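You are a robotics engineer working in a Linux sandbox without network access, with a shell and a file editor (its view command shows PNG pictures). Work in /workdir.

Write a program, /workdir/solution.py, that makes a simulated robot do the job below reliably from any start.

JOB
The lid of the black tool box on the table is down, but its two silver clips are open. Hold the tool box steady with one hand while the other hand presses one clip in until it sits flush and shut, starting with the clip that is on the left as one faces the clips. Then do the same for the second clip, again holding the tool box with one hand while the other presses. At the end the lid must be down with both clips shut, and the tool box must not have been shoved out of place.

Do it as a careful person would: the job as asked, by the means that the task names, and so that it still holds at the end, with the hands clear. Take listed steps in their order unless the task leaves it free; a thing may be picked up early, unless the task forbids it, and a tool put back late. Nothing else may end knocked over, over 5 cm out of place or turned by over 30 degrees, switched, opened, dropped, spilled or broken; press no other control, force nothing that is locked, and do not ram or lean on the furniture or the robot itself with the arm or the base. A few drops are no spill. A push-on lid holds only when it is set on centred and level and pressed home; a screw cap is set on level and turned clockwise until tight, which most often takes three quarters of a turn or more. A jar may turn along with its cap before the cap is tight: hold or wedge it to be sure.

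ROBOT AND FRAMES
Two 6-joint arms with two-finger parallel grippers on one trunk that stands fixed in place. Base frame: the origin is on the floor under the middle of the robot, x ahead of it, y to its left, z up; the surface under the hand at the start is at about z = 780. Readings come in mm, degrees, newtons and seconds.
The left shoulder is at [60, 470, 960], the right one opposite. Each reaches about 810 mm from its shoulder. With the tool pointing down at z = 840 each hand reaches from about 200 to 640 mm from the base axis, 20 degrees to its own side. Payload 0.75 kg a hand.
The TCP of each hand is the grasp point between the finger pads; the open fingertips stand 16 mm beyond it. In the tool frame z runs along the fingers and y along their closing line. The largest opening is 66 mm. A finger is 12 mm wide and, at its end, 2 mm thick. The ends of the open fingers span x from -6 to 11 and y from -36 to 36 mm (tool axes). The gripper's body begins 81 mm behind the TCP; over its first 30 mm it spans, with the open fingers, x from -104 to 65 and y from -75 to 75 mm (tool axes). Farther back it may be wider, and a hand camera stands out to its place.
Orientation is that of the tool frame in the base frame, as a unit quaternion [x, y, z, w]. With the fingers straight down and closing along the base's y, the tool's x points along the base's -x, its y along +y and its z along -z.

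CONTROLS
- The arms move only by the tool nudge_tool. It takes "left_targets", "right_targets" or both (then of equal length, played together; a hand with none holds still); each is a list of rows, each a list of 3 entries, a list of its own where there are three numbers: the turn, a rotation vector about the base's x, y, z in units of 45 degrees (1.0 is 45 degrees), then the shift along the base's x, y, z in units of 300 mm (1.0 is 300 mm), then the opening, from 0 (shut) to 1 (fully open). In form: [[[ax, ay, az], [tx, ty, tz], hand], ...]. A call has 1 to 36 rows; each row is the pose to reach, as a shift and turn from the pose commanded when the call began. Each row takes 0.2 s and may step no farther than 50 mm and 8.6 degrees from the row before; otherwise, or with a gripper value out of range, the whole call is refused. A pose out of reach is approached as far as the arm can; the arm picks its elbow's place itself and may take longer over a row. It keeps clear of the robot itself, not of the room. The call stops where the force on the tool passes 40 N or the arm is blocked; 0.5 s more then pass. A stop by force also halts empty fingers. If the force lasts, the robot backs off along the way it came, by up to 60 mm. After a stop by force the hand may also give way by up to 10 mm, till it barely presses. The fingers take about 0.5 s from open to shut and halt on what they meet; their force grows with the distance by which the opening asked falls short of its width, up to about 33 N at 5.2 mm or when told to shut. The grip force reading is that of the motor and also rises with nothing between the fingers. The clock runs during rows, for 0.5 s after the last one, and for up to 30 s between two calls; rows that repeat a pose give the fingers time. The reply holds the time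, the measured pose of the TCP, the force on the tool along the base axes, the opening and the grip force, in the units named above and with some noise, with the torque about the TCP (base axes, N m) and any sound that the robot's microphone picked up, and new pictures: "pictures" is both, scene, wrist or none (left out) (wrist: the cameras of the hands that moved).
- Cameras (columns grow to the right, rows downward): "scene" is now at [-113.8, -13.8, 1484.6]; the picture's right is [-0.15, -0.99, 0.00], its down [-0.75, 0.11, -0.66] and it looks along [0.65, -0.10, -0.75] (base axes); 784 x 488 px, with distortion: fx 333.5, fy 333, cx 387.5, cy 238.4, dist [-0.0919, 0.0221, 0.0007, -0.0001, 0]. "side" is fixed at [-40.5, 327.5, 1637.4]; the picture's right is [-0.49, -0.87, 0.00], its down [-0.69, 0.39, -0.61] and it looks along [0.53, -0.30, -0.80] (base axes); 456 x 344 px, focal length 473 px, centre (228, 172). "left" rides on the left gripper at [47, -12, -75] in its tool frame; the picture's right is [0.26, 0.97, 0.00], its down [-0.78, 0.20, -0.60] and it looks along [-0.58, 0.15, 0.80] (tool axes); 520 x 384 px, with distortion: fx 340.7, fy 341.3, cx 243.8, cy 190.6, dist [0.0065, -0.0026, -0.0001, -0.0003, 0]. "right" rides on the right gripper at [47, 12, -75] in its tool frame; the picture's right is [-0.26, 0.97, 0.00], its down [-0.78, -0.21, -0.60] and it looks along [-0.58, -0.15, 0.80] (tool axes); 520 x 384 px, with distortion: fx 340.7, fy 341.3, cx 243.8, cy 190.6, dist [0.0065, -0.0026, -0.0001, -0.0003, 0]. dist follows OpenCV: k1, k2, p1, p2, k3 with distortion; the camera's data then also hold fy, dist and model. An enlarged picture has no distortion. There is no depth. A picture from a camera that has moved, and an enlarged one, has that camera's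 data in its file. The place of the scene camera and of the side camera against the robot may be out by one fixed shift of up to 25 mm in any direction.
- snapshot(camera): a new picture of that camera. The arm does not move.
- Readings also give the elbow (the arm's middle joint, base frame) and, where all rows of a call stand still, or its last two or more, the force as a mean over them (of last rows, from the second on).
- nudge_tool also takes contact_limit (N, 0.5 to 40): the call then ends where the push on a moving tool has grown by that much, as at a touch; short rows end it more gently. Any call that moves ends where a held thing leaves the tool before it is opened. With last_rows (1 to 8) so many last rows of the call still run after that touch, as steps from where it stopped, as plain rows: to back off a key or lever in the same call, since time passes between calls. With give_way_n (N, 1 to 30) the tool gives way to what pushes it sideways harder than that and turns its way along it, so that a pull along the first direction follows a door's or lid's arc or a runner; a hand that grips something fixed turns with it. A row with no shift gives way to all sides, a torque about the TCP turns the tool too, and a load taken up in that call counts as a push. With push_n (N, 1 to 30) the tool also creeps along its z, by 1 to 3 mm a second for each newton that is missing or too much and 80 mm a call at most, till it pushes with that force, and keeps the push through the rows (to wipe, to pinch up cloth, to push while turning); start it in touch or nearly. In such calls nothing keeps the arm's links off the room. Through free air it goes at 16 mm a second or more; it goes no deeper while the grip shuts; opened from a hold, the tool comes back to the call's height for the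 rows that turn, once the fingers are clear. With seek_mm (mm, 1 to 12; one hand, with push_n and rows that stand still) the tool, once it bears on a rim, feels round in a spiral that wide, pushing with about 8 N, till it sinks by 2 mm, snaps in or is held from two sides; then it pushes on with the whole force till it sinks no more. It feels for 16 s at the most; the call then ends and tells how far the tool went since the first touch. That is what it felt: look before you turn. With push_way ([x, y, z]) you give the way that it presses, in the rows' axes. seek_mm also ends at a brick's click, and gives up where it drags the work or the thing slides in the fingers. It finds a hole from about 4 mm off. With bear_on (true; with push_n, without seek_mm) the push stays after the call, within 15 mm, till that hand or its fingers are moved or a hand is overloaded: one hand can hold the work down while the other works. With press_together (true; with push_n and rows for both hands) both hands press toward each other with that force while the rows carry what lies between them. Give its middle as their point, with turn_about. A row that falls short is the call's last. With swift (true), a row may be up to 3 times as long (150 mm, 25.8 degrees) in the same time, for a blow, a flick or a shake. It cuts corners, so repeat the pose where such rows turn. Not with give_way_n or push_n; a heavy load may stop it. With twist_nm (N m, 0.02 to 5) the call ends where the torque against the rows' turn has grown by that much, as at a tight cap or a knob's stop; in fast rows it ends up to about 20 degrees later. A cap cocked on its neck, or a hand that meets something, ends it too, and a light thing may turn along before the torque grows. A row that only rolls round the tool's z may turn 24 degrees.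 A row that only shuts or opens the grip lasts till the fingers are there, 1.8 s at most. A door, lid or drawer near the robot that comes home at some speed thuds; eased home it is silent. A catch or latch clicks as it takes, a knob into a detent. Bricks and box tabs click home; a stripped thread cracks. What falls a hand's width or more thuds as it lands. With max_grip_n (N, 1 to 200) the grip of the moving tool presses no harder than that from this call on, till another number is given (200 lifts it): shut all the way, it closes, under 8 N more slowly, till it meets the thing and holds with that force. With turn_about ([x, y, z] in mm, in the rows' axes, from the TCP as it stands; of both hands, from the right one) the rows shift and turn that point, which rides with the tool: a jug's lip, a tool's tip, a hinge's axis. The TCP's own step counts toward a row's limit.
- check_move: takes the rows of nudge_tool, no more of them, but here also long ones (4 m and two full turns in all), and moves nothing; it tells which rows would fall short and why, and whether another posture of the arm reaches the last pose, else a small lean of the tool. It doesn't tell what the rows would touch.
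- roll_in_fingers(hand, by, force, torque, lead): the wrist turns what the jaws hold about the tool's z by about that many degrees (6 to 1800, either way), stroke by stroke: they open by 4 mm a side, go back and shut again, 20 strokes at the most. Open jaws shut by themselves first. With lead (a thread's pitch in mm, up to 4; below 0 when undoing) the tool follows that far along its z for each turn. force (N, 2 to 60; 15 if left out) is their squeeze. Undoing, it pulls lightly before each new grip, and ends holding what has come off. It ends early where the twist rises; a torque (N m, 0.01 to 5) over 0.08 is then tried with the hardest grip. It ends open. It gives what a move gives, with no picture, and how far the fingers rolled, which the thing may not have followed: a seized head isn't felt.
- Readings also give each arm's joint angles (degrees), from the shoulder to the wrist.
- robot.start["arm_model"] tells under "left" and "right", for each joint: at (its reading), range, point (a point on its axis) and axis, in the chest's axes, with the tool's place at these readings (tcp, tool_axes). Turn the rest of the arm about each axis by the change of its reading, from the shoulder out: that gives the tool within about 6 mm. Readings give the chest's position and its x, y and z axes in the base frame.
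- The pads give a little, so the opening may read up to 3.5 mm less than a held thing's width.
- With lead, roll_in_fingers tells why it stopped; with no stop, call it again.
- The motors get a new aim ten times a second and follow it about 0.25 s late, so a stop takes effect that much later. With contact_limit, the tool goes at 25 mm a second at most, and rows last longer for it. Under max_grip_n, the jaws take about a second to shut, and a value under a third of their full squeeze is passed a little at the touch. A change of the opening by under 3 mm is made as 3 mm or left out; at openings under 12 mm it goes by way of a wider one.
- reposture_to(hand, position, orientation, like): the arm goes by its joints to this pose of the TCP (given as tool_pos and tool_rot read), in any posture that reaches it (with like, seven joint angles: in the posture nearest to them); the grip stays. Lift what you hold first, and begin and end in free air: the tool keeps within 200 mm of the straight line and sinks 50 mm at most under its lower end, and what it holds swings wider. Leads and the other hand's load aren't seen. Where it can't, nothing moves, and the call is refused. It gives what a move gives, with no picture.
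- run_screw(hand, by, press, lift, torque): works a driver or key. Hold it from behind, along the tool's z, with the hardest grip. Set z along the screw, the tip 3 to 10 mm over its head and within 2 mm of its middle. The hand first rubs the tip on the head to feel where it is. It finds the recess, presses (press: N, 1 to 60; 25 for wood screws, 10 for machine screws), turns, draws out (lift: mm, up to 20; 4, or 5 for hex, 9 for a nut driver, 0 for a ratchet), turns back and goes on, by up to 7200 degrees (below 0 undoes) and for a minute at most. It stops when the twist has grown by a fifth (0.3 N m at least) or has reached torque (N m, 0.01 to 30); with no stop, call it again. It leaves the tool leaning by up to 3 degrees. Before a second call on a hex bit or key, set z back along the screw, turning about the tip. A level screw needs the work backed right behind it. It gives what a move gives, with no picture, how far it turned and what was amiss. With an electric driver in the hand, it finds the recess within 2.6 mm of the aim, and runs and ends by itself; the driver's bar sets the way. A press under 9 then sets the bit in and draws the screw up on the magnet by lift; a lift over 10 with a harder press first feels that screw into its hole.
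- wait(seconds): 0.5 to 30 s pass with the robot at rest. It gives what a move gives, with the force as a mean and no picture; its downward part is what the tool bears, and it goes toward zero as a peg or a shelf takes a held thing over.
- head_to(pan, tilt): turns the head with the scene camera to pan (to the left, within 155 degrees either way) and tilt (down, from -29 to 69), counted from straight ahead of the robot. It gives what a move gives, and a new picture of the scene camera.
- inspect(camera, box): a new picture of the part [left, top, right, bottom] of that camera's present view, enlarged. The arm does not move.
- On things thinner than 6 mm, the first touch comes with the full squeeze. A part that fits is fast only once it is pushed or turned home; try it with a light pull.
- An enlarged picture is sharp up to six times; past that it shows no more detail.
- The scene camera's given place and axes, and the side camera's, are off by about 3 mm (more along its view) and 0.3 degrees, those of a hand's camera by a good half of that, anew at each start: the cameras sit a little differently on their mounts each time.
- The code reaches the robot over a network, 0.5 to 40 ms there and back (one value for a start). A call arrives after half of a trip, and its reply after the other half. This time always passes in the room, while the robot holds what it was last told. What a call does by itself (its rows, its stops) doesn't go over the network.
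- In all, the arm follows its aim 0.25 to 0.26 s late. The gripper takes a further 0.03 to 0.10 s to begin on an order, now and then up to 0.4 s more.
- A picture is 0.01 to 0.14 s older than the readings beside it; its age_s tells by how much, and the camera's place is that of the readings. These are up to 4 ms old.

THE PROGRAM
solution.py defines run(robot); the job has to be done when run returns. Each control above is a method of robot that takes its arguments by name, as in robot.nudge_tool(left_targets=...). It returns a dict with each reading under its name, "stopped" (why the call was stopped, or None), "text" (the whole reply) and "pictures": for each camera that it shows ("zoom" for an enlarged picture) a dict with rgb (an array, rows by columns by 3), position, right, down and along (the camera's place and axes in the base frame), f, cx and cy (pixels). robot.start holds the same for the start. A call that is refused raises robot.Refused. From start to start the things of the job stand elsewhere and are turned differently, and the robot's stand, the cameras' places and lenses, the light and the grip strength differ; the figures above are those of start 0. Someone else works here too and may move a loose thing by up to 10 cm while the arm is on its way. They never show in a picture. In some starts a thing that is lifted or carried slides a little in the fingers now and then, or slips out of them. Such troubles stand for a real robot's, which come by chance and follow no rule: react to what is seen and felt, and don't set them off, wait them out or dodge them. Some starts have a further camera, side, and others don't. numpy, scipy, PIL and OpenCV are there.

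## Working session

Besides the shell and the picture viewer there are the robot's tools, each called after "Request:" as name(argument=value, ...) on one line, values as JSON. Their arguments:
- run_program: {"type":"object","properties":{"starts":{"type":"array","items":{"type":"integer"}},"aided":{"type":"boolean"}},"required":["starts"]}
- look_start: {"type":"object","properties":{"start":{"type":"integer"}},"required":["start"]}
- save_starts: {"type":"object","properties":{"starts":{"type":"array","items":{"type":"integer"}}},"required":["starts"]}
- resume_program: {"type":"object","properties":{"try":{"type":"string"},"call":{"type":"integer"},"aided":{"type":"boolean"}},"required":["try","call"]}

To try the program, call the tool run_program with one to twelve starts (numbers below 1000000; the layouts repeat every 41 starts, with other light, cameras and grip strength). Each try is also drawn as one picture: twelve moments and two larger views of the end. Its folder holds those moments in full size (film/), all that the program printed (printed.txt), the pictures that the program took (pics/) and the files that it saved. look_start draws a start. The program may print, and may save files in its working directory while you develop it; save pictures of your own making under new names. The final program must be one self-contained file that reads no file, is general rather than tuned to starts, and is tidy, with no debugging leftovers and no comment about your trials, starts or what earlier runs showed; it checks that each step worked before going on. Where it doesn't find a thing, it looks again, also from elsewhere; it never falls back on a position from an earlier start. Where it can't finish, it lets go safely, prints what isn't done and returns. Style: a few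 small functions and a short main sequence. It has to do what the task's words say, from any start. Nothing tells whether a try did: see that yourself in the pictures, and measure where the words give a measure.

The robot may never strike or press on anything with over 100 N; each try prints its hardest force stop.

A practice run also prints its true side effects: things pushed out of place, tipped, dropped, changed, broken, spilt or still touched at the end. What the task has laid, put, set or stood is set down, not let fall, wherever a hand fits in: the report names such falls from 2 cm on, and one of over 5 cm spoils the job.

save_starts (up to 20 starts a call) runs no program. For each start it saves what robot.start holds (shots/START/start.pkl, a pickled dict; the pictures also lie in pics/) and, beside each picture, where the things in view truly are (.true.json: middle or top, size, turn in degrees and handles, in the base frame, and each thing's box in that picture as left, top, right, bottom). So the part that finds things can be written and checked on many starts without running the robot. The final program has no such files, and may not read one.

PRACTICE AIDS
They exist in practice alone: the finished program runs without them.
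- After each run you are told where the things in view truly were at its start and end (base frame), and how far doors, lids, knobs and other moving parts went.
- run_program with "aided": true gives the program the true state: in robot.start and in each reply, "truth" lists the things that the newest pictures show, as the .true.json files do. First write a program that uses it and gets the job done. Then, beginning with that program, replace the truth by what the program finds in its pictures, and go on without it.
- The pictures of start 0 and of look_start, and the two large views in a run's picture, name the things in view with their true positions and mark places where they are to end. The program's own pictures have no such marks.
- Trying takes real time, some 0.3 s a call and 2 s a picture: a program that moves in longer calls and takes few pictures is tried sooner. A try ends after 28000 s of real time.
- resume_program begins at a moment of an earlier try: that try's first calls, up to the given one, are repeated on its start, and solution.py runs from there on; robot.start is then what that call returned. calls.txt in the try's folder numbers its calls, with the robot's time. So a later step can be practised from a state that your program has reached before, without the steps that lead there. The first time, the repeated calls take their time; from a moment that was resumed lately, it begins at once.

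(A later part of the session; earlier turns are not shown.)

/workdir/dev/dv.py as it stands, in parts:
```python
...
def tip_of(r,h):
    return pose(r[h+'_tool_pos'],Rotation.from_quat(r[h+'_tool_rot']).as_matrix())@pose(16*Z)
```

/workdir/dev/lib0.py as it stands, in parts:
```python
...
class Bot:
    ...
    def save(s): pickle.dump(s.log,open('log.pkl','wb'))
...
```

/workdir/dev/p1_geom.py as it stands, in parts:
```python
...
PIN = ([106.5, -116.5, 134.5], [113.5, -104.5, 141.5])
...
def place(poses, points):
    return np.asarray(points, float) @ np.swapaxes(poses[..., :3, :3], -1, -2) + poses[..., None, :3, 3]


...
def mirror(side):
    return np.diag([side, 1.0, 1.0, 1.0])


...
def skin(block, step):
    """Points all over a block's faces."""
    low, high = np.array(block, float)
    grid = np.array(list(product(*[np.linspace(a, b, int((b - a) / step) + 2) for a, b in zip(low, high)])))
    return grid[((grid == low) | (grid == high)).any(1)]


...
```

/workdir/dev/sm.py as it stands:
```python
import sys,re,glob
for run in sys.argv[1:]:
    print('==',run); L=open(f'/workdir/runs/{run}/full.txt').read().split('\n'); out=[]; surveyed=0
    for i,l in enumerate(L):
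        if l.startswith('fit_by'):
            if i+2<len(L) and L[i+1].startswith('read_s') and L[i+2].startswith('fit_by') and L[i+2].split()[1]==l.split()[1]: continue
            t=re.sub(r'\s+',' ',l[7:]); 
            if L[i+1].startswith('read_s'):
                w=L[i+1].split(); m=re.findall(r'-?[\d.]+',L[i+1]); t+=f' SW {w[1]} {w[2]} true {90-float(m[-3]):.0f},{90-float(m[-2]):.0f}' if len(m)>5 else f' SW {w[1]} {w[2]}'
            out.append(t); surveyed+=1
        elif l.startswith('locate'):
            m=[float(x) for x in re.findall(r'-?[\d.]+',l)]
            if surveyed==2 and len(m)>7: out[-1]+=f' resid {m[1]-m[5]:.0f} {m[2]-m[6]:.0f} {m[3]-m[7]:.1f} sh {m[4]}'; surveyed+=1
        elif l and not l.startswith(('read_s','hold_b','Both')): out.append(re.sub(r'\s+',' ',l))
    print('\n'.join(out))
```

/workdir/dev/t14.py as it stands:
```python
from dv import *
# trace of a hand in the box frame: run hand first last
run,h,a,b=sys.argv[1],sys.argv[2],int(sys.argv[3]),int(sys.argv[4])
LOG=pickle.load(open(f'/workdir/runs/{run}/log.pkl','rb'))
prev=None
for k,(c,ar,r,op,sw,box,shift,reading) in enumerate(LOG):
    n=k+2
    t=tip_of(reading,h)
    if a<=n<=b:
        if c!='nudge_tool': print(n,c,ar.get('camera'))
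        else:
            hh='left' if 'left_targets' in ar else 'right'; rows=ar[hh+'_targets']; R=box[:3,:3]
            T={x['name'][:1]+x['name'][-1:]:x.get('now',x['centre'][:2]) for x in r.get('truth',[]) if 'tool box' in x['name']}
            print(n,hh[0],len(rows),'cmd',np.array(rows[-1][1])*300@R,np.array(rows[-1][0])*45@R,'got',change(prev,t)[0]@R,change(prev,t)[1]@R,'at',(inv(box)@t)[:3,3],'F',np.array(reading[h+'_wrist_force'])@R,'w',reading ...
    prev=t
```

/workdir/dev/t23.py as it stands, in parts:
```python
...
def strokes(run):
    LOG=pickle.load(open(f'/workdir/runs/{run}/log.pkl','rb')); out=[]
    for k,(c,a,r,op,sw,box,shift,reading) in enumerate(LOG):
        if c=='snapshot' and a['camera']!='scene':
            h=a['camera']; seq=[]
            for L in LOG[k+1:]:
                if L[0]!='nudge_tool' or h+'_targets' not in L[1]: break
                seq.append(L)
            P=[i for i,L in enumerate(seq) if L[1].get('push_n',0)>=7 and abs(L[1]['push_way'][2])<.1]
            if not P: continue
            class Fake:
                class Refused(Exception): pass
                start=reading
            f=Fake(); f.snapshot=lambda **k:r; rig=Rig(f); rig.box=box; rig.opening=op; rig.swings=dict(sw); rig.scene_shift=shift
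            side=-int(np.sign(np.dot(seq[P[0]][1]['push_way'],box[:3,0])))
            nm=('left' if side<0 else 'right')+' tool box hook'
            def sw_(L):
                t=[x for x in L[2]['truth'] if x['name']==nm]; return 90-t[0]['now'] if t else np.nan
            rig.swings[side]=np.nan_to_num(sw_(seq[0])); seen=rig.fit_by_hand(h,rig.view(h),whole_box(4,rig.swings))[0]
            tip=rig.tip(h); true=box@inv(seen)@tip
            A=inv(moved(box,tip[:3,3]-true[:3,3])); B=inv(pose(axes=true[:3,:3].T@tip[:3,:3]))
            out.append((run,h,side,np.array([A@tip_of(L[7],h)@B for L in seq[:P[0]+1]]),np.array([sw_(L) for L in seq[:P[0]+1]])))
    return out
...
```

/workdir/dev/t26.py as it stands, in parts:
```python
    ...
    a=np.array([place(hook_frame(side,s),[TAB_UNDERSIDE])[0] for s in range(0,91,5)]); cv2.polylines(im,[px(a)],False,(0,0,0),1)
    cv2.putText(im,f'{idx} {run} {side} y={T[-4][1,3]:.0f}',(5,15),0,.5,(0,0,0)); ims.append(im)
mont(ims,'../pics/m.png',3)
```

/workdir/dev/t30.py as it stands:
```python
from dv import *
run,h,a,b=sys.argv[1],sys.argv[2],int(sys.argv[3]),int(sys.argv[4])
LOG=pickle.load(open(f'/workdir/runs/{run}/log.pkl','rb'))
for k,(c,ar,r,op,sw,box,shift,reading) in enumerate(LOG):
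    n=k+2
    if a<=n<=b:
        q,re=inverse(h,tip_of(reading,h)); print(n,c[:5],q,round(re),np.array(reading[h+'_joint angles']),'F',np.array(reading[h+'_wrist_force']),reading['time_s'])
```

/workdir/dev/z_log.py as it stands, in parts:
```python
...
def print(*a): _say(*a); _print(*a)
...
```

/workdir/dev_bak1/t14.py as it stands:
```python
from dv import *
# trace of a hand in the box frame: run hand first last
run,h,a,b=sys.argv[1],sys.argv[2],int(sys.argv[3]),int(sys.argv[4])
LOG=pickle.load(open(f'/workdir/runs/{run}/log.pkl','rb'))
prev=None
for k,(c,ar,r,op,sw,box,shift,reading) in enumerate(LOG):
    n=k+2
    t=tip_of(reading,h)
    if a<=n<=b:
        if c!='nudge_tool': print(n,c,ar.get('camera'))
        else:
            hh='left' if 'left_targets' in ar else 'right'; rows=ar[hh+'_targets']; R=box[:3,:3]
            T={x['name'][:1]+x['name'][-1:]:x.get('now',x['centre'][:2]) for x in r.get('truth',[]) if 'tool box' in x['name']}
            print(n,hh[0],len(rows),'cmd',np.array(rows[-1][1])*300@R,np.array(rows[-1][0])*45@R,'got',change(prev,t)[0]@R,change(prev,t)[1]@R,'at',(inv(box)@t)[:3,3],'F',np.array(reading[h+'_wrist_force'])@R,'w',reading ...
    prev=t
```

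Request:
run_program(starts=[23,1,4,13,14,17,19,24,26,28,30,9], aided=true)

```text
start 23: the program ran to its end; ended at 334 s after 231 calls; force stops 0; side effects: none; picture: runs/017_start23/film.png
truly, at the start (base frame, mm): tool box middle [428.0, -54.0, 842.0], turned 144.0 degrees; left tool box hook middle [602.0, -38.0, 870.0], turned to 90.0 degrees (shut 0.0, open 90.0); right tool box hook middle [389.0, 117.0, 870.0], turned to 90.0 degrees (shut 0.0, open 90.0); tool box lid middle [431.0, -50.0, 946.0], turned to -0.0 degrees (shut 0.0, open 105.0)
truly, at the end (base frame, mm): tool box middle [426.0, -57.0, 842.0], turned 144.0 degrees; left tool box hook middle [590.0, -35.0, 900.0], turned to 0.4 degrees (shut 0.0, open 90.0); right tool box hook middle [399.0, 106.0, 900.0], turned to 0.2 degrees (shut 0.0, open 90.0)
truly, parts that move: left tool box hook turns from 0 (shut) to 90 (open) degrees: 90 at the start, -0 to 90 on the way, 0.4 at the end; right tool box hook turns from 0 (shut) to 90 (open) degrees: 90 at the start, -0 to 90 on the way, 0.2 at the end; tool box lid turns from 0 (shut) to 105 (open) degrees: -0 at the start, -0 to -0 on the way, -0 at the end
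Both clips are shut and the box is in its place.

start 1: the program ran to its end; ended at 188 s after 109 calls; force stops 0; side effects: none; picture: runs/017_start1/film.png
truly, at the start (base frame, mm): tool box middle [525.0, 36.0, 842.0], turned -55.0 degrees; left tool box hook middle [355.0, 78.0, 870.0], turned to 90.0 degrees (shut 0.0, open 90.0); right tool box hook middle [506.0, -138.0, 870.0], turned to 90.0 degrees (shut 0.0, open 90.0); tool box lid middle [521.0, 33.0, 946.0], turned to -0.0 degrees (shut 0.0, open 105.0)
truly, at the end (base frame, mm): tool box middle [524.0, 34.0, 842.0], turned -56.0 degrees; left tool box hook middle [362.0, 67.0, 900.0], turned to 0.3 degrees (shut 0.0, open 90.0); right tool box hook middle [496.0, -129.0, 900.0], turned to 0.1 degrees (shut 0.0, open 90.0)
truly, parts that move: left tool box hook turns from 0 (shut) to 90 (open) degrees: 90 at the start, 0 to 90 on the way, 0.3 at the end; right tool box hook turns from 0 (shut) to 90 (open) degrees: 90 at the start, -0 to 90 on the way, 0.1 at the end; tool box lid turns from 0 (shut) to 105 (open) degrees: -0 at the start, -0 to -0 on the way, -0 at the end
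Both clips are shut and the box is in its place.

start 4: the program ran to its end; ended at 201 s after 111 calls; force stops 0; side effects: none; picture: runs/017_start4/film.png
truly, at the start (base frame, mm): tool box middle [536.0, 84.0, 842.0], turned -115.0 degrees; left tool box hook middle [488.0, 252.0, 870.0], turned to 90.0 degrees (shut 0.0, open 90.0); right tool box hook middle [376.0, 13.0, 870.0], turned to 90.0 degrees (shut 0.0, open 90.0); tool box lid middle [531.0, 86.0, 946.0], turned to -0.0 degrees (shut 0.0, open 105.0)
truly, at the end (base frame, mm): tool box middle [537.0, 84.0, 842.0], turned -115.0 degrees; left tool box hook middle [484.0, 240.0, 900.0], turned to 0.3 degrees (shut 0.0, open 90.0); right tool box hook middle [383.0, 26.0, 900.0], turned to 0.1 degrees (shut 0.0, open 90.0)
truly, parts that move: left tool box hook turns from 0 (shut) to 90 (open) degrees: 90 at the start, -0 to 90 on the way, 0.3 at the end; right tool box hook turns from 0 (shut) to 90 (open) degrees: 90 at the start, -0 to 90 on the way, 0.1 at the end; tool box lid turns from 0 (shut) to 105 (open) degrees: -0 at the start, -0 to -0 on the way, -0 at the end
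Both clips are shut and the box is in its place.

start 13: the program ran to its end; ended at 197 s after 122 calls; force stops 0; side effects: none; picture: runs/017_start13/film.png
truly, at the start (base frame, mm): tool box middle [498.0, -89.0, 842.0], turned -158.0 degrees; left tool box hook middle [578.0, 66.0, 870.0], turned to 90.0 degrees (shut 0.0, open 90.0); right tool box hook middle [333.0, -31.0, 870.0], turned to 90.0 degrees (shut 0.0, open 90.0); tool box lid middle [496.0, -84.0, 946.0], turned to -0.0 degrees (shut 0.0, open 105.0)
truly, at the end (base frame, mm): tool box middle [504.0, -92.0, 842.0], turned -160.0 degrees; left tool box hook middle [576.0, 57.0, 900.0], turned to 0.4 degrees (shut 0.0, open 90.0); right tool box hook middle [353.0, -25.0, 900.0], turned to 0.1 degrees (shut 0.0, open 90.0)
truly, parts that move: left tool box hook turns from 0 (shut) to 90 (open) degrees: 90 at the start, -0 to 90 on the way, 0.4 at the end; right tool box hook turns from 0 (shut) to 90 (open) degrees: 90 at the start, -0 to 90 on the way, 0.1 at the end; tool box lid turns from 0 (shut) to 105 (open) degrees: -0 at the start, -0 to -0 on the way, -0 at the end
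Both clips are shut and the box is in its place.

start 14: the program ran to its end; ended at 411 s after 277 calls; force stops 0; side effects: none; picture: runs/017_start14/film.png
truly, at the start (base frame, mm): tool box middle [461.0, 31.0, 842.0], turned 71.0 degrees; left tool box hook middle [526.0, -131.0, 870.0], turned to 90.0 degrees (shut 0.0, open 90.0); right tool box hook middle [613.0, 118.0, 870.0], turned to 90.0 degrees (shut 0.0, open 90.0); tool box lid middle [466.0, 29.0, 946.0], turned to -0.0 degrees (shut 0.0, open 105.0)
truly, at the end (base frame, mm): tool box middle [465.0, 30.0, 842.0], turned 72.0 degrees; left tool box hook middle [537.0, -119.0, 900.0], turned to 0.7 degrees (shut 0.0, open 90.0); right tool box hook middle [612.0, 106.0, 900.0], turned to 0.3 degrees (shut 0.0, open 90.0)
truly, parts that move: left tool box hook turns from 0 (shut) to 90 (open) degrees: 90 at the start, -0 to 90 on the way, 0.7 at the end; right tool box hook turns from 0 (shut) to 90 (open) degrees: 90 at the start, -0 to 90 on the way, 0.3 at the end; tool box lid turns from 0 (shut) to 105 (open) degrees: -0 at the start, -0 to -0 on the way, -0 at the end
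Both clips are shut and the box is in its place.

start 17: the program ran to its end; ended at 197 s after 120 calls; force stops 0; side effects: none; picture: runs/017_start17/film.png
truly, at the start (base frame, mm): tool box middle [501.0, -93.0, 842.0], turned -129.0 degrees; left tool box hook middle [496.0, 82.0, 870.0], turned to 90.0 degrees (shut 0.0, open 90.0); right tool box hook middle [328.0, -122.0, 870.0], turned to 90.0 degrees (shut 0.0, open 90.0); tool box lid middle [497.0, -90.0, 946.0], turned to -0.0 degrees (shut 0.0, open 105.0)
truly, at the end (base frame, mm): tool box middle [501.0, -93.0, 842.0], turned -129.0 degrees; left tool box hook middle [487.0, 72.0, 900.0], turned to 0.3 degrees (shut 0.0, open 90.0); right tool box hook middle [337.0, -112.0, 900.0], turned to 0.1 degrees (shut 0.0, open 90.0)
truly, parts that move: left tool box hook turns from 0 (shut) to 90 (open) degrees: 90 at the start, -0 to 90 on the way, 0.3 at the end; right tool box hook turns from 0 (shut) to 90 (open) degrees: 90 at the start, -0 to 90 on the way, 0.1 at the end; tool box lid turns from 0 (shut) to 105 (open) degrees: -0 at the start, -0 to -0 on the way, -0 at the end
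Both clips are shut and the box is in its place.

start 19: the program ran to its end; ended at 199 s after 114 calls; force stops 0; side effects: none; picture: runs/017_start19/film.png
truly, at the start (base frame, mm): tool box middle [508.0, -82.0, 842.0], turned -90.0 degrees; left tool box hook middle [393.0, 50.0, 870.0], turned to 90.0 degrees (shut 0.0, open 90.0); right tool box hook middle [393.0, -214.0, 870.0], turned to 90.0 degrees (shut 0.0, open 90.0); tool box lid middle [503.0, -82.0, 946.0], turned to -0.0 degrees (shut 0.0, open 105.0)
truly, at the end (base frame, mm): tool box middle [513.0, -86.0, 842.0], turned -90.0 degrees; left tool box hook middle [397.0, 32.0, 900.0], turned to 0.3 degrees (shut 0.0, open 90.0); right tool box hook middle [398.0, -205.0, 900.0], turned to 0.1 degrees (shut 0.0, open 90.0)
truly, parts that move: left tool box hook turns from 0 (shut) to 90 (open) degrees: 90 at the start, -0 to 90 on the way, 0.3 at the end; right tool box hook turns from 0 (shut) to 90 (open) degrees: 90 at the start, -0 to 90 on the way, 0.1 at the end; tool box lid turns from 0 (shut) to 105 (open) degrees: -0 at the start, -0 to -0 on the way, -0 at the end
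Both clips are shut and the box is in its place.

start 24: the program ran to its end; ended at 273 s after 159 calls; force stops 1, the hardest at 40 N; side effects: none; picture: runs/017_start24/film.png
truly, at the start (base frame, mm): tool box middle [484.0, 4.0, 842.0], turned 1.0 degrees; left tool box hook middle [354.0, -113.0, 870.0], turned to 90.0 degrees (shut 0.0, open 90.0); right tool box hook middle [618.0, -109.0, 870.0], turned to 90.0 degrees (shut 0.0, open 90.0); tool box lid middle [484.0, -1.0, 946.0], turned to -0.0 degrees (shut 0.0, open 105.0)
truly, at the end (base frame, mm): tool box middle [489.0, 6.0, 842.0], turned 2.0 degrees; left tool box hook middle [375.0, -114.0, 900.0], turned to 0.5 degrees (shut 0.0, open 90.0); right tool box hook middle [612.0, -104.0, 900.0], turned to 0.8 degrees (shut 0.0, open 90.0)
truly, parts that move: left tool box hook turns from 0 (shut) to 90 (open) degrees: 90 at the start, -0 to 90 on the way, 0.5 at the end; right tool box hook turns from 0 (shut) to 90 (open) degrees: 90 at the start, 0.7 to 90 on the way, 0.8 at the end; tool box lid turns from 0 (shut) to 105 (open) degrees: -0 at the start, -0 to -0 on the way, -0 at the end
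  STOP 102 stopped in row 2 (right hand): the force on the tool passed its limit at 40 N (the readings are from after the stop); th
shutting the right clip: the right hand was held up (stopped in row 2 (right hand): the force on the tool passed its limit at 40 N (the readings are from after the stop); the commanded pose is now the measured one)
Both clips are shut and the box is in its place.

start 26: the program ran to its end; ended at 360 s after 236 calls; force stops 1, the hardest at 40 N; side effects: none; picture: runs/017_start26/film.png
truly, at the start (base frame, mm): tool box middle [491.0, 233.0, 842.0], turned 26.0 degrees; left tool box hook middle [424.0, 71.0, 870.0], turned to 90.0 degrees (shut 0.0, open 90.0); right tool box hook middle [661.0, 188.0, 870.0], turned to 90.0 degrees (shut 0.0, open 90.0); tool box lid middle [494.0, 228.0, 946.0], turned to -0.0 degrees (shut 0.0, open 105.0)
truly, at the end (base frame, mm): tool box middle [490.0, 237.0, 842.0], turned 26.0 degrees; left tool box hook middle [434.0, 81.0, 900.0], turned to 0.7 degrees (shut 0.0, open 90.0); right tool box hook middle [647.0, 185.0, 900.0], turned to 0.2 degrees (shut 0.0, open 90.0); swing handle middle [596.0, -560.0, 1167.0], turned to 38.0 degrees (shut 0.0, open 50.0); tool box lid middle [493.0, 232.0, 946.0], turned to -0.0 degrees (shut 0.0, open 105.0)
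truly, parts that move: left tool box hook turns from 0 (shut) to 90 (open) degrees: 90 at the start, -0 to 90 on the way, 0.7 at the end; right tool box hook turns from 0 (shut) to 90 (open) degrees: 90 at the start, -0 to 90 on the way, 0.2 at the end; tool box lid turns from 0 (shut) to 105 (open) degrees: -0 at the start, -0 to -0 on the way, -0 at the end; swing handle turns from 0 (shut) to 50 (open) degrees: 38 at the start, 38 to 38 on the way, 38 at the end
  STOP 48 stopped in row 9 (right hand): the force on the tool passed its limit at 40 N (the readings are from after the stop); th
shutting the left clip: the right hand was held up (stopped in row 9 (right hand): the force on the tool passed its limit at 40 N (the readings are from after the stop); the commanded pose is now the measured one)
Both clips are shut and the box is in its place.

start 28: the program ran to its end; ended at 201 s after 119 calls; force stops 0; side effects: none; picture: runs/017_start28/film.png
truly, at the start (base frame, mm): tool box middle [556.0, 0.0, 842.0], turned -141.0 degrees; left tool box hook middle [586.0, 173.0, 870.0], turned to 90.0 degrees (shut 0.0, open 90.0); right tool box hook middle [381.0, 6.0, 870.0], turned to 90.0 degrees (shut 0.0, open 90.0); tool box lid middle [553.0, 4.0, 946.0], turned to -0.0 degrees (shut 0.0, open 105.0); swing handle middle [646.0, -760.0, 1167.0], turned to 38.0 degrees (shut 0.0, open 50.0)
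truly, at the end (base frame, mm): tool box middle [560.0, 3.0, 842.0], turned -141.0 degrees; left tool box hook middle [581.0, 167.0, 900.0], turned to 0.3 degrees (shut 0.0, open 90.0); right tool box hook middle [396.0, 19.0, 900.0], turned to 0.1 degrees (shut 0.0, open 90.0)
truly, parts that move: left tool box hook turns from 0 (shut) to 90 (open) degrees: 90 at the start, -0 to 90 on the way, 0.3 at the end; right tool box hook turns from 0 (shut) to 90 (open) degrees: 90 at the start, -0 to 90 on the way, 0.1 at the end; tool box lid turns from 0 (shut) to 105 (open) degrees: -0 at the start, -0 to -0 on the way, -0 at the end; swing handle turns from 0 (shut) to 50 (open) degrees: 38 at the start, 38 to 38 on the way, 38 at the end
Both clips are shut and the box is in its place.

start 30: the program ran to its end; ended at 310 s after 202 calls; force stops 0; side effects: none; picture: runs/017_start30/film.png
truly, at the start (base frame, mm): tool box middle [455.0, 50.0, 842.0], turned 144.0 degrees; left tool box hook middle [629.0, 65.0, 870.0], turned to 90.0 degrees (shut 0.0, open 90.0); right tool box hook middle [416.0, 221.0, 870.0], turned to 90.0 degrees (shut 0.0, open 90.0); tool box lid middle [458.0, 54.0, 946.0], turned to -0.0 degrees (shut 0.0, open 105.0)
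truly, at the end (base frame, mm): tool box middle [455.0, 53.0, 842.0], turned 145.0 degrees; left tool box hook middle [618.0, 78.0, 900.0], turned to 0.4 degrees (shut 0.0, open 90.0); right tool box hook middle [425.0, 215.0, 900.0], turned to 0.2 degrees (shut 0.0, open 90.0)
truly, parts that move: left tool box hook turns from 0 (shut) to 90 (open) degrees: 90 at the start, -0 to 90 on the way, 0.4 at the end; right tool box hook turns from 0 (shut) to 90 (open) degrees: 90 at the start, -0 to 90 on the way, 0.2 at the end; tool box lid turns from 0 (shut) to 105 (open) degrees: -0 at the start, -0 to -0 on the way, -0 at the end
Both clips are shut and the box is in its place.

start 9: the program ran to its end; ended at 401 s after 287 calls; force stops 0; side effects: none; picture: runs/017_start9/film.png
truly, at the start (base frame, mm): tool box middle [493.0, -121.0, 842.0], turned 114.0 degrees; left tool box hook middle [651.0, -195.0, 870.0], turned to 90.0 degrees (shut 0.0, open 90.0); right tool box hook middle [545.0, 46.0, 870.0], turned to 90.0 degrees (shut 0.0, open 90.0); tool box lid middle [498.0, -118.0, 946.0], turned to -0.0 degrees (shut 0.0, open 105.0)
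truly, at the end (base frame, mm): tool box middle [493.0, -120.0, 842.0], turned 113.0 degrees; left tool box hook middle [646.0, -183.0, 900.0], turned to 0.6 degrees (shut 0.0, open 90.0); right tool box hook middle [552.0, 34.0, 900.0], turned to 0.2 degrees (shut 0.0, open 90.0)
truly, parts that move: left tool box hook turns from 0 (shut) to 90 (open) degrees: 90 at the start, -0 to 90 on the way, 0.6 at the end; right tool box hook turns from 0 (shut) to 90 (open) degrees: 90 at the start, -0 to 90 on the way, 0.2 at the end; tool box lid turns from 0 (shut) to 105 (open) degrees: -0 at the start, -0 to -0 on the way, -0 at the end
Both clips are shut and the box is in its place.
```

```bash
cd /workdir/dev; python sm.py 017_start24 017_start26 | cut -c1-140; python t14.py 017_start24 right 80 103 | cut -c1-200; python t30.py 017_start24 right 98 103; python t14.py 017_start26 right 30 49 | cut -c1-200; python t30.py 017_start26 right 45 49; for r in ../runs/017*; do echo -n "$(basename $r):$(grep -c '^press' $r/full.txt) "; done
```

```text
== 017_start24
#13 right 0.57 [5. 4.7 1.3] [1.2 1. 0.5]
#14 right 0.54 [ 0.2 -0.3 1.3] [1.2 1. 0.6] resid -7 -5 0.1 sh 0.61
#31 right 0.54 [14.1 0.6 4.7] [ 2. -1.3 -2.1] SW 0.0 0.66 true 0,0
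press right c37 z[ 1. 8.6 -5. ] x[-8.3 3.5 4.3] r300
#55 right 0.46 [18.6 -0.2 5.7] [ 2.5 -1.5 -2.6] SW 90.0 0.51 true 90,0
#79 right 0.50 [14. -3.6 5. ] [ 0.8 -1. -1.3] SW 0.0 0.58 true 90,0
 STOP 102 stopped in row 2 (right hand): the force on the tool passed its limit at 40 N (the readings are from after the stop); th
shutting the right clip: the right hand was held up (stopped in row 2 (right hand): the force on the tool passed its limit at 40 N (the read
#127 right 0.48 [12.6 -6.8 6.1] [-0.1 -0. -0.2] SW 69.0 0.55 true 90,70
press right c56 z[ 4.7 7.8 -4.1] x[ 1. -5. -8.6] r511
#149 right 0.48 [12.4 -6.1 5.9] [ 0.4 0.6 -0.9] SW 90.0 0.56 true 90,89
== 017_start26
#12 left 0.61 [-20.6 6.5 -2.9] [-5.5 -0.5 -0.2]
#13 left 0.61 [-1.3 0.1 -2. ] [-5.4 -0.6 -0.3] resid -30 11 0.3 sh 0.59
#26 right 0.54 [ 24.3 -16. -2.5] [-1.6 1.2 3.3] SW 0.0 0.60 true 0,0
 STOP 48 stopped in row 9 (right hand): the force on the tool passed its limit at 40 N (the readings are from after the stop); th
shutting the left clip: the right hand was held up (stopped in row 9 (right hand): the force on the tool passed its limit at 40 N (the readi
#70 right 0.54 [ 24. -15.2 -0.1] [-0.9 1. 3.6] SW 90.0 0.63 true 90,0
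plan_s [432.5 192.4 -6.7] [-30. -52. -33.]
#83 left 0.73 [16.8 -8.4 -6.5] [-1.1 3.4 0.3]
take_h left [ 6.8 1. -7.2] [17.1 -9.6 -7. ] 10.5
#145 right 0.59 [26.2 -3.2 2.4] [ 0.5 -0.3 2.6] SW 0.0 0.64 true 90,0
press right c51 z[ 2.5 9.2 -3.1] x[-0.8 -3. -9.5] r524
#178 right 0.54 [25.8 -3.6 4.9] [-0. 0.9 2.4] SW 90.0 0.58 true 90,90
#193 left 0.75 [18. -2.6 -4.7] [-0.7 3.1 0.4]
take_h left [ 6.8 0. -7.3] [23. -2.4 -4.6] 9.9
80 r 3 cmd [0. 0. 0.] [0. 0. 0.] got [0.6 0.6 3.1] [-0.2 -0.2  0.1] at [ 117.9 -159.9   91.3] F [-1.1 -1.4 -8.2] w 0.0  [0.2, 90.0]
81 r 6 cmd [ 39.1   9.3 -49.1] [-0.   0.8 -1.5] got [ 42.    8.8 -25.6] [ 0.3 -1.3 -1.6] at [ 159.9 -151.1   65.7] F [-19.3  -6.7   6.7] w 0.0  [0.2, 90.0]
82 r 2 cmd [ 1.8  9.4 -7.5] [0.2 0.1 0.1] got [ 2.   8.8 -7.8] [0.4 0.2 0.2] at [ 161.8 -142.3   57.8] F [-18.9  -7.    7.2] w 0.0  [0.2, 90.0]
83 r 2 cmd [-0.2 12.7  0.4] [-0.2 -0.1 -0.1] got [-0.  12.6 -0.2] [-0.2 -0.3 -0.2] at [ 161.8 -129.7   57.6] F [-13.   -6.3   5.6] w 0.0  [0.2, 90.0]
84 r 2 cmd [-0.1 13.1  0.6] [0.  0.1 0.1] got [ 0.1 12.8  1.7] [ 0.1  0.  -0.2] at [ 161.9 -116.9   59.3] F [-20.4  -8.4   7.2] w 0.0  [0.2, 90.0]
85 r 2 cmd [ 3.   1.4 33.8] [ 0.6 -1.8  0.2] got [-0.7  0.3  0.7] [-0.4  0.9  0.1] at [ 161.2 -116.7   60. ] F [ 5.7  0.7 -9.1] w 0.0  [0.2, 90.0]
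86 r 2 cmd [-2.9 -1.2  2.9] [0.  0.  0.1] got [-0.9 -0.5  4.3] [-0.  -0.4  0.2] at [ 160.3 -117.2   64.3] F [ 22.9   8.7 -13.4] w 0.0  [0.2, 88.9]
87 r 2 cmd [4.5 1.6 9.7] [ 0.6 -1.1 -0.1] got [1.6 0.1 3.1] [ 0.1 -0.2 -0.2] at [ 161.9 -117.1   67.4] F [ -0.4  -3.1 -10. ] w 0.0  [0.2, 83.0]
88 r 2 cmd [  2.7  -3.4 -18.4] [-0.4  1.9 -0.2] got [ 6.3 -0.3  9.4] [ 0.6 -0.6 -0.1] at [ 168.2 -117.4   76.8] F [-19.5  -6.3   3.8] w 0.0  [0.2, 68.0]
89 r 1 cmd [-2.6  3.9 -3.1] [-0.4  0.5  0.5] got [-0.5  0.3 -0.5] [-0.3  0.4  0.2] at [ 167.7 -117.    76.3] F [-18.9  -8.9   4. ] w 0.0  [0.2, 67.9]
90 r 1 cmd [-0.5  0.4 -2.7] [-0.1  0.1 -0. ] got [ 0.2 -0.   0.2] [-0.1 -0.2  0.1] at [ 167.9 -117.1   76.5] F [-15.8  -7.9   6. ] w 0.0  [0.2, 67.4]
91 r 1 cmd [ 5.6 -2.7  3.3] [ 0.   0.2 -0.4] got [2.9 1.7 2.9] [0.1 0.1 0.1] at [ 170.8 -115.4   79.4] F [-22.8  -7.1   5.7] w 0.0  [0.2, 60.2]
92 r 1 cmd [ 4.7 -1.3  5.2] [-0.1  0.2 -0.1] got [3.1 1.2 3.2] [ 0.1  0.7 -0.1] at [ 173.9 -114.2   82.7] F [-24.4  -8.5   5.1] w 0.0  [0.2, 47.6]
93 r 2 cmd [ 4.2 -1.5 26.8] [ 0.5 -2.4 -0.1] got [ 0.  -0.   0.2] [-0.7 -0.3  0.6] at [ 173.9 -114.2   82.9] F [-17.7  -5.3  -5.3] w 0.0  [0.2, 47.0]
94 r 2 cmd [-1.6 -3.5 -4. ] [ 0.3  0.6 -0.6] got [ 0.4 -0.2  0.7] [ 0.7  0.2 -0.4] at [ 174.3 -114.4   83.6] F [22.3  8.6 -9.9] w 0.0  [0.2, 45.7]
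95 r 2 cmd [ 7.7 -1.3 12.2] [ 0.1 -1.1 -0.2] got [ 7.8 -7.2  6.8] [ 0.2 -0.4 -1. ] at [ 182.1 -121.6   90.4] F [-3.  -0.9 -8.6] w 0.0  [0.2, 45.6]
96 r 1 cmd [-4.4  8.1 -0.2] [-0.4  0.1  1.1] got [-0.2  0.5  0.5] [-0.9 -0.1  0.5] at [ 181.9 -121.1   90.9] F [-6.1 -3.  -7.4] w 0.0  [0.2, 45.5]
97 r 2 cmd [ -9.    2.2 -30.7] [-0.4  2.9  0.3] got [-4.9  4.1 -3.9] [0.6 0.4 0.1] at [ 177. -117.   87.] F [10.   1.8  1.1] w 0.0  [0.2, 44.1]
98 r 2 cmd [10.4 -1.9 14.7] [ 0.1 -1.  -0.1] got [ 4.8 -0.6  9. ] [-0.5 -0.2  0.6] at [ 181.8 -117.6   96. ] F [-26.2 -10.6   2.4] w 0.0  [0.2, 26.3]
99 r 2 cmd [-2.4  3.9 28.3] [ 0.8 -1.2 -0.1] got [-0.3 -0.1 -0.4] [ 0.   1.1 -0.4] at [ 181.4 -117.7   95.6] F [  7.1  -1.2 -11. ] w 0.0  [0.2, 25.9]
100 r 1 cmd [0.3 1.1 9.3] [ 0.3 -1.1  0. ] got [0.3 0.1 0.3] [-0.3 -0.5  0.2] at [ 181.8 -117.6   95.9] F [ 21.5   1.8 -15.8] w 0.0  [0.2, 25.7]
101 r 1 cmd [-0.  1.  9.] [ 0.6 -0.6 -0.2] got [0.4 0.6 1.6] [ 0.3 -0.  -0.3] at [ 182.2 -117.1   97.5] F [ 13.6  -0.1 -18.6] w 0.0  [0.2, 22.8]
102 r 2 cmd [-3.6  0.4 16.8] [ 0.3 -0.5  0.1] got [0.2 0.5 0.7] [0.2 0.1 0. ] at [ 182.3 -116.5   98.2] F [4.4 0.9 0.1] w 9.9  [0.2, 20.0]
103 r 3 cmd [0. 0. 0.] [0. 0. 0.] got [ 0.5 -1.7 -0.8] [-0.3 -0.  -0.1] at [ 182.8 -118.2   97.4] F [-4.2 -1.5  0.5] w 41.9  [0.2, 20.0]
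98 nudge [  20.4   63.4   53.6   87.2   35.9 -125.3] 541 [  20.4   52.2    0.    64.8   87.3   35.8 -125.4] F [-25.8 -11.6   2.4] 163.3
99 nudge [  20.4   63.3   53.5   86.2   35.7 -123.3] 541 [  20.5   52.1    0.    64.6   85.9   35.7 -123.1] F [  7.1  -0.9 -11. ] 164.2
100 nudge [  20.5   63.3   53.4   86.1   35.7 -123.8] 541 [  20.5   52.1    0.    64.6   85.9   35.6 -123.6] F [ 21.4   2.6 -15.8] 165.0
101 nudge [  20.6   63.2   53.5   86.7   35.4 -124. ] 541 [  20.5   52.1    0.    64.6   86.5   35.6 -123.9] F [ 13.6   0.4 -18.6] 165.7
102 nudge [  20.5   63.3   53.3   86.6   35.6 -123.6] 541 [  20.5   52.     0.    64.7   86.6   35.5 -123.7] F [4.4 1.1 0.1] 166.7
103 nudge [  20.4   63.2   53.4   86.2   35.5 -123.5] 541 [  20.4   52.     0.    64.6   86.2   35.4 -123.5] F [-4.1 -1.7  0.5] 168.1
30 r 1 cmd [-1.9 10.6 -7.8] [-0.1 -0.   0.4] got [-1.5  9.1 -7.9] [-0.1  0.1  0.1] at [-120.7 -162.6   49.3] F [-17.6  -5.7   5.9] w 0.0  [90.0, 90.0]
31 r 1 cmd [ 1.1 10.7  0.1] [ 0.1 -0.1  0. ] got [ 1.2 10.4 -0. ] [ 0.2 -0.4  0.1] at [-119.5 -152.3   49.3] F [-18.9  -6.1   5.7] w 0.0  [90.0, 90.0]
32 r 2 cmd [-0.1 13.3  0.2] [-0.1  0.3 -0.1] got [ 0.4 13.5  1. ] [-0.1  0.6 -0. ] at [-119.1 -138.7   50.4] F [-19.1  -6.7   5.7] w 0.0  [90.0, 90.0]
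33 r 2 cmd [-0.4 -0.2 27.3] [ 0.4 -1.6 -0.1] got [-0.1  0.2  4.6] [-0.  -0.1 -0.1] at [-119.2 -138.6   54.9] F [21.2  6.9 -9.3] w 0.0  [90.0, 90.0]
34 r 1 cmd [-0.5 -0.4  5. ] [ 0.  -0.2 -0.1] got [-0.9 -1.   3.3] [-0.1 -0.3  0.1] at [-120.1 -139.6   58.2] F [ 22.1   6.3 -10.3] w 0.0  [88.8, 90.0]
35 r 1 cmd [-4.9  0.7  9.4] [ 0.1  0.1 -0.1] got [-3.8 -0.9 11.5] [-0.1  0.1 -0.5] at [-123.9 -140.5   69.7] F [21.4  5.2 -7.7] w 0.0  [77.0, 90.0]
36 r 1 cmd [-5.2  1.5  4.5] [ 0.3 -0.   0.4] got [-3.4  0.   4. ] [ 0.1 -0.1 -0. ] at [-127.3 -140.5   73.8] F [22.9  5.2 -8.5] w 0.0  [72.3, 90.0]
37 r 1 cmd [-4.7  1.5  7.8] [0.1 0.1 0.4] got [-2.3  0.3  6.4] [0.3 0.1 0.1] at [-129.6 -140.2   80.1] F [ 22.8   4.7 -10.1] w 0.0  [62.0, 90.0]
38 r 1 cmd [-2.5  1.3  1.5] [-0.2  0.   0.3] got [-2.   0.5  2.3] [-0.1  0.   0.3] at [-131.6 -139.7   82.4] F [22.8  3.1 -8.9] w 0.0  [58.2, 90.0]
39 r 1 cmd [-1.8  0.7  7.3] [-0.1  0.   0. ] got [-2.   0.7  6. ] [-0.1  0.3 -0.2] at [-133.6 -139.    88.4] F [ 22.1   2.1 -10. ] w 0.0  [50.0, 90.0]
40 r 2 cmd [ 4.2  1.  14.7] [ 0.2 -1.   0.2] got [0.6 1.5 9.6] [-0.2 -0.5  0.2] at [-133.  -137.5   97.9] F [-2.8 -1.6 -8.7] w 0.0  [37.0, 90.0]
41 r 1 cmd [ 4.7 -4.3  8.2] [ 0.2  0.3 -0.3] got [0.9 1.8 9.9] [0.5 0.2 0.4] at [-132.1 -135.7  107.8] F [-2.8  0.6 -9.1] w 0.0  [29.6, 90.0]
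42 r 2 cmd [ -0.6  -4.  -23.8] [-0.9  2.1 -0.4] got [ 0.3 -0.9  1. ] [-0.1 -0.   0.1] at [-131.8 -136.6  108.8] F [-11.5  -1.6   1.7] w 0.0  [29.5, 90.0]
43 r 1 cmd [ 1.8 -2.3 -2.6] [-0.2  0.1 -0.5] got [ 0.1 -0.1  0. ] [ 0.1 -0.2  0.1] at [-131.8 -136.7  108.9] F [-8.1  0.2  4.4] w 0.0  [29.5, 90.0]
44 r 1 cmd [ 6.5 -2.1  5. ] [-0.2  0.2 -0.5] got [ 7.8 -4.4  5.7] [-0.4  0.2 -0.9] at [-124.  -141.1  114.6] F [-19.5  -4.9   2. ] w 0.0  [18.1, 90.0]
45 r 1 cmd [5.1 2.1 5. ] [0.1 0.1 0.4] got [ 7.2 -1.8  3.6] [-0.3  0.1 -0.4] at [-116.8 -142.9  118.2] F [-23.2  -6.    3. ] w 0.0  [8.5, 90.0]
46 r 1 cmd [-3.6  6.7  1.3] [ 0.4 -0.   1.1] got [0.2 1.2 1. ] [ 0.3 -0.   0.8] at [-116.6 -141.6  119.1] F [-22.6  -8.3   3.4] w 0.0  [7.2, 90.0]
47 r 2 cmd [-3.9  2.2 17.8] [ 0.5 -1.2 -0. ] got [-6.7  7.9 -2.7] [0.2 0.8 0.6] at [-123.2 -133.8  116.4] F [24.5  5.7 -4.8] w 0.0  [7.1, 90.0]
48 r 10 cmd [0. 0. 0.] [0. 0. 0.] got [13.7  1.5 20.1] [ 0.1 -1.6  1. ] at [-109.5 -132.3  136.6] F [-0.3 -3.1  2.6] w 8.7 P7 [-0.0, 90.0]
49 r 3 cmd [0. 0. 0.] [0. 0. 0.] got [ 1.6 -3.5  3.8] [-0.  -0.1 -0.3] at [-107.9 -135.8  140.4] F [-8.  -5.1  1. ] w 41.4  [0.0, 90.0]
45 nudge [ 42.4  54.9  59.5  68.2  49.6 -15. ] 526 [ 42.3  43.8   0.   70.7  68.2  49.7 -15.1] F [-18.2 -15.6   3. ] 72.4
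46 nudge [ 42.3  55.4  58.5  68.   50.6 -15. ] 529 [ 42.2  44.3   0.   69.7  68.1  50.7 -15.1] F [-16.6 -17.4   3.4] 73.1
47 nudge [ 43.1  55.5  59.   68.4  50.7 -14.8] 527 [ 43.1  44.2   0.   70.2  68.3  50.7 -14.8] F [19.5 15.9 -4.8] 74.0
48 nudge [ 42.7  56.7  52.9  65.5  53.  -11.4] 542 [ 42.7  45.5   0.   64.1  65.5  53.1 -11.5] F [ 1.1 -2.9  2.6] 76.2
49 nudge [ 42.4  56.3  52.9  65.3  53.2 -11.1] 542 [ 42.4  45.1   0.   64.1  65.1  53.2 -11. ] F [-4.9 -8.1  1. ] 77.5
017_start1:2 017_start13:2 017_start14:2 017_start17:2 017_start19:2 017_start23:2 017_start24:2 017_start26:1 017_start28:2 017_start30:2 017_start4:2 017_start9:2 
```

```bash
cd /workdir/dev; python - <<'E'
s=open('t23.py').read()
s=s.replace("            if not P: continue\n","""            stop=[i for i,L in enumerate(seq) if L[2]['stopped']]
            if not P and not stop: continue
            if not P: P=stop
""")
s=s.replace("side=-int(np.sign(np.dot(seq[P[0]][1]['push_way'],box[:3,0])))","side=int(np.sign((inv(box)@tip_of(seq[P[0]][7],h))[0,3]))")
open('t23.py','w').write(s)
s=open('t26.py').read()
s=s.replace("    cv2.putText(","    cv2.polylines(im,[cv2.convexHull(px(place(mirror(side),skin(PIN,50))))],True,(0,0,0),1); print(idx,run,h,side,'z',T[-1,:3,2]*10,'x',T[-1,:3,0]*10,'y',T[-1,:3,1]*10,T[-6:,1,3])\n    cv2.putText(")
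open('t26.py','w').write(s)
E
python t23.py /tmp/S17a.pkl 017_start24 017_start26 016_start23; python t26.py /tmp/S17a.pkl 1 2 3 4 5 0
```

```text
9
1 017_start24 right 1 z [ 4.7  7.8 -4.1] x [ 0.8 -5.1 -8.6] y [-8.8  3.7 -3. ] [-112.9 -113.5 -113.6 -113.5 -113.  -112.4]
2 017_start24 right 1 z [ 4.6  7.8 -4.2] x [ 0.9 -5.1 -8.6] y [-8.8  3.6 -3.1] [-113.2 -112.9 -110.4 -113.9 -113.7 -113.8]
3 017_start26 right -1 z [ 2.9  8.2 -4.9] x [-9.6  2.4 -1.6] y [-0.1  5.2  8.5] [-111.7 -116.1 -117.8 -116.6 -108.7 -107.2]
4 017_start26 right 1 z [ 2.7  9.1 -3.1] x [-0.9 -3.  -9.5] y [-9.6  2.9  0. ] [-111.9 -112.5 -112.9 -111.5 -111.7 -118.9]
5 016_start23 left -1 z [-5.2  7.5 -4.1] x [ 7.1  1.  -7. ] y [-4.8 -6.5 -5.8] [-111.  -111.7 -112.5 -113.4 -113.8 -117.1]
0 017_start24 right -1 z [ 1.   8.6 -5.1] x [-8.4  3.4  4.1] y [5.3 3.8 7.6] [-114.3 -115.8 -115.3 -113.6 -112.8 -112.6]
```

View /workdir/pics/m.png

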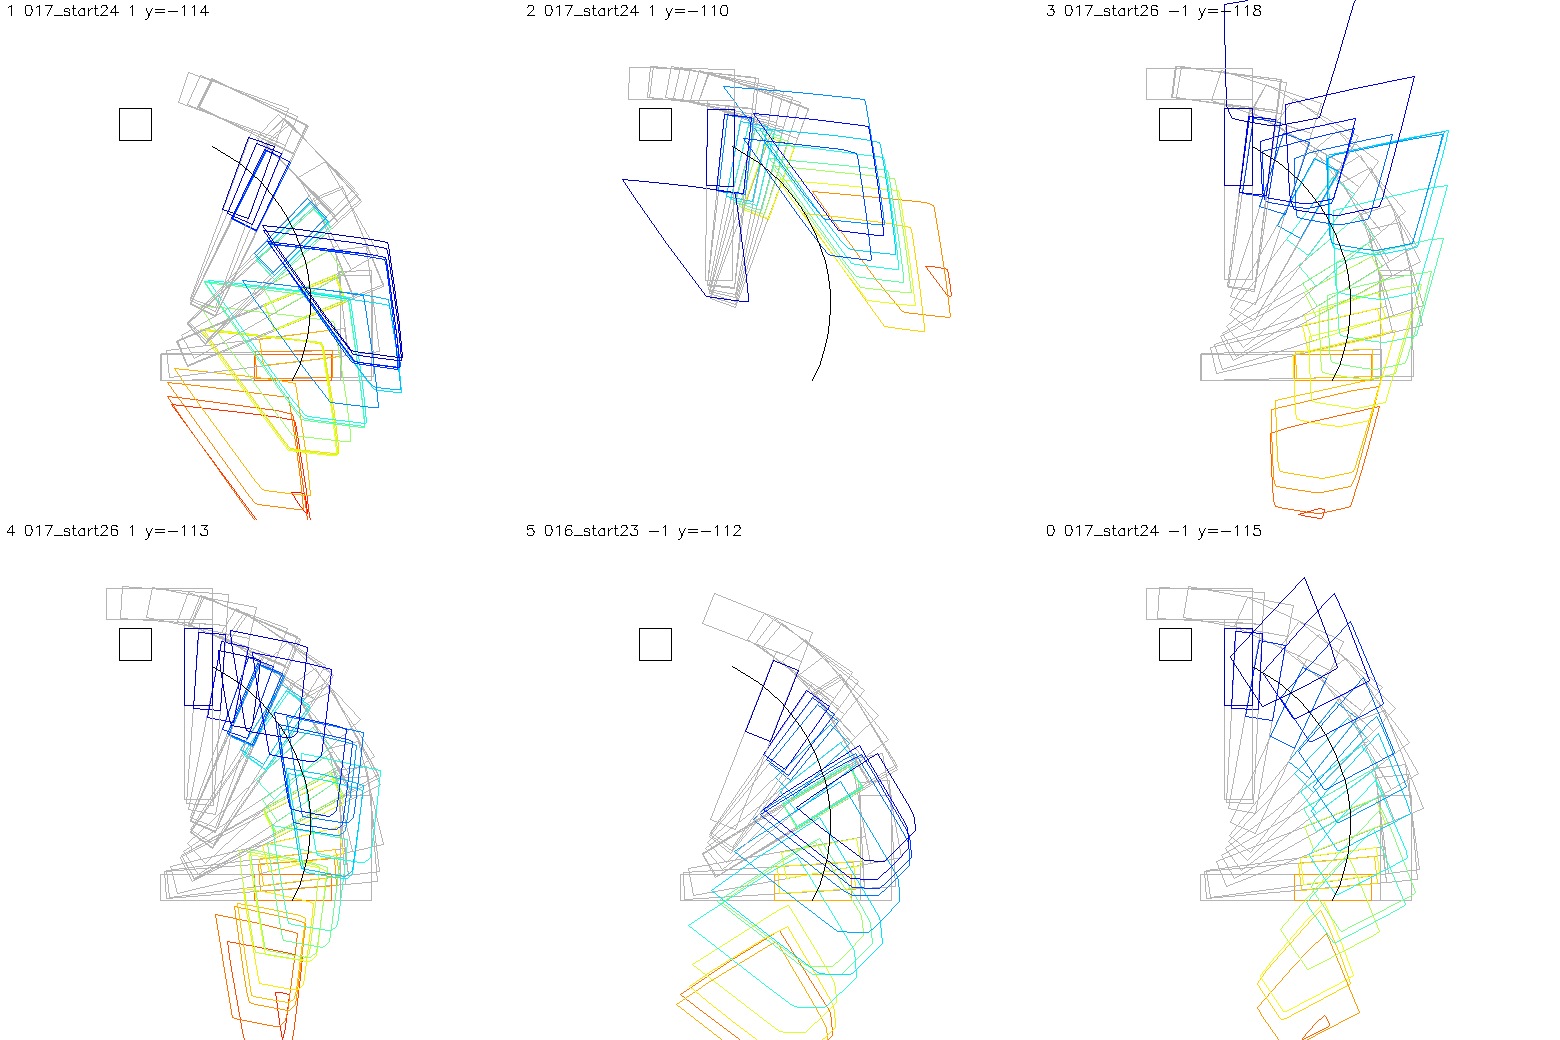

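```bash
cd /workdir; sed -n 99,104p runs/017_start24/calls.txt; cat > solution.py <<'E'
import numpy as np
from PIL import Image
def run(robot):
    r=robot.snapshot(camera='right'); Image.fromarray(r['pictures']['right']['rgb']).save('a.png')
    r=robot.inspect(camera='right',box=[120,60,400,280]); Image.fromarray(r['pictures']['zoom']['rgb']).save('b.png')
    r=robot.snapshot(camera='scene'); p=r['pictures']['scene']; Image.fromarray(p['rgb']).save('c.png')
    d=np.array(r['right_tool_pos'])-p['position']; u=p['cx']+p['f']*(d@p['right'])/(d@p['along']); v=p['cy']+p['f']*(d@p['down'])/(d@p['along'])
    r=robot.inspect(camera='scene',box=[int(u-55),int(v-35),int(u+55),int(v+45)]); Image.fromarray(r['pictures']['zoom']['rgb']).save('d.png')
    print(r['right_grip_width'] if 'right_grip_width' in r else '', robot.start['text'][:1500])
E
```

```text
99 164.2 s nudge_tool
100 165.0 s nudge_tool
101 165.7 s nudge_tool
102 166.7 s nudge_tool
103 168.1 s nudge_tool
104 169.4 s nudge_tool
```

Request:
resume_program(try="017_start24", call=101, aided=true)

```text
start 24: the program crashed; ended at 166 s after 3 calls; force stops 0; side effects: tool box lid is still touched; tool box hook right is still touched; picture: runs/018_start24/film.png
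truly, at the start (base frame, mm): tool box middle [484.0, 4.0, 842.0], turned 1.0 degrees; left tool box hook middle [354.0, -113.0, 870.0], turned to 90.0 degrees (shut 0.0, open 90.0); right tool box hook middle [618.0, -109.0, 870.0], turned to 90.0 degrees (shut 0.0, open 90.0); tool box lid middle [484.0, -1.0, 946.0], turned to -0.0 degrees (shut 0.0, open 105.0)
truly, at the end (base frame, mm): tool box middle [488.0, 7.0, 842.0], turned 2.0 degrees; left tool box hook middle [375.0, -113.0, 900.0], turned to 0.2 degrees (shut 0.0, open 90.0); right tool box hook middle [619.0, -103.0, 895.0], turned to 22.4 degrees (shut 0.0, open 90.0); tool box lid middle [489.0, 2.0, 946.0], turned to -0.0 degrees (shut 0.0, open 105.0); letter m middle [861.0, -188.0, 810.0], turned -98.0 degrees; letter r middle [941.0, -404.0, 852.0], turned -101.0 degrees
truly, parts that move: left tool box hook turns from 0 (shut) to 90 (open) degrees: 90 at the start, -0 to 90 on the way, 0.2 at the end; right tool box hook turns from 0 (shut) to 90 (open) degrees: 90 at the start, 22.4 to 90 on the way, 22.4 at the end; tool box lid turns from 0 (shut) to 105 (open) degrees: -0 at the start, -0 to -0 on the way, -0 at the end
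Traceback (most recent call last):
  File "solution.py", line 7, in run
    d=np.array(r['right_tool_pos'])-p['position']; u=p['cx']+p['f']*(d@p['right'])/(d@p['along']); v=p['cy']+p['f']*(d@p['down'])/(d@p['along'])
               ~^^^^^^^^^^^^^^^^^^
KeyError: 'right_tool_pos'
```

```bash
cd /workdir; sed -i "s/np.array(r\['right_tool_pos'\])/np.array(robot.start['right_tool_pos'])/" solution.py
```

```text
(no output)
```

Request:
resume_program(try="017_start24", call=101, aided=true)

```text
start 24: the program ran to its end; ended at 166 s after 4 calls; force stops 0; side effects: tool box lid is still touched; tool box hook right is still touched; picture: runs/019_start24/film.png
truly, at the start (base frame, mm): tool box middle [484.0, 4.0, 842.0], turned 1.0 degrees; left tool box hook middle [354.0, -113.0, 870.0], turned to 90.0 degrees (shut 0.0, open 90.0); right tool box hook middle [618.0, -109.0, 870.0], turned to 90.0 degrees (shut 0.0, open 90.0); tool box lid middle [484.0, -1.0, 946.0], turned to -0.0 degrees (shut 0.0, open 105.0)
truly, at the end (base frame, mm): tool box middle [488.0, 7.0, 842.0], turned 2.0 degrees; left tool box hook middle [375.0, -113.0, 900.0], turned to 0.2 degrees (shut 0.0, open 90.0); right tool box hook middle [619.0, -103.0, 895.0], turned to 22.2 degrees (shut 0.0, open 90.0); tool box lid middle [489.0, 2.0, 946.0], turned to -0.0 degrees (shut 0.0, open 105.0); letter m middle [861.0, -188.0, 810.0], turned -98.0 degrees; letter r middle [941.0, -404.0, 852.0], turned -101.0 degrees
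truly, parts that move: left tool box hook turns from 0 (shut) to 90 (open) degrees: 90 at the start, 0.2 to 90 on the way, 0.2 at the end; right tool box hook turns from 0 (shut) to 90 (open) degrees: 90 at the start, 22.2 to 90 on the way, 22.2 at the end; tool box lid turns from 0 (shut) to 105 (open) degrees: -0 at the start, -0 to -0 on the way, -0 at the end
 time_s: 165.7
left_tool_pos: [329.2, 46.6, 972.9]
left_tool_rot: [0.429, 0.891, -0.067, 0.135]
left_wrist_force: [-0.3, 0.5, 17.3]
left_still pressing with: 12
left_moment: [0.33, 0.37, 0.07]
left_grip_width: 0.0
left_grip_force: 23.2
left_joint angles: [58.3, 18.0, 0.0, 84.1, -2.1, 60.6, 7.6]
left_elbow: [139.2, 343.2, 1227.1]
right_tool_pos: [659.5, -121.9, 883.8]
right_tool_rot: [-0.537, 0.64, 0.186, 0.517]
right_wrist_force: [12.3, 1.2, -18.6]
right_moment: [0.12, -0.25, -0.02]
right_grip_width: 0.0
right_grip_force: 26.0
right_joint angles: [20.5, 52.1, 0.0, 64.6, 86.5, 35.6, -123.9]
right_elbow: [316.0, -374.1, 1098.0]
right joints allow a turn about the tool's z of: [300.0, -50.0]
chest position: [-0.3, 0.0, 960.3]
chest axes: [[1.0, 0.0, 0.0003], [0.0, 1.0, 0.0], [-0.0003, 0.0, 1.0]]
head pan, tilt: [0.0, 48.0]
```

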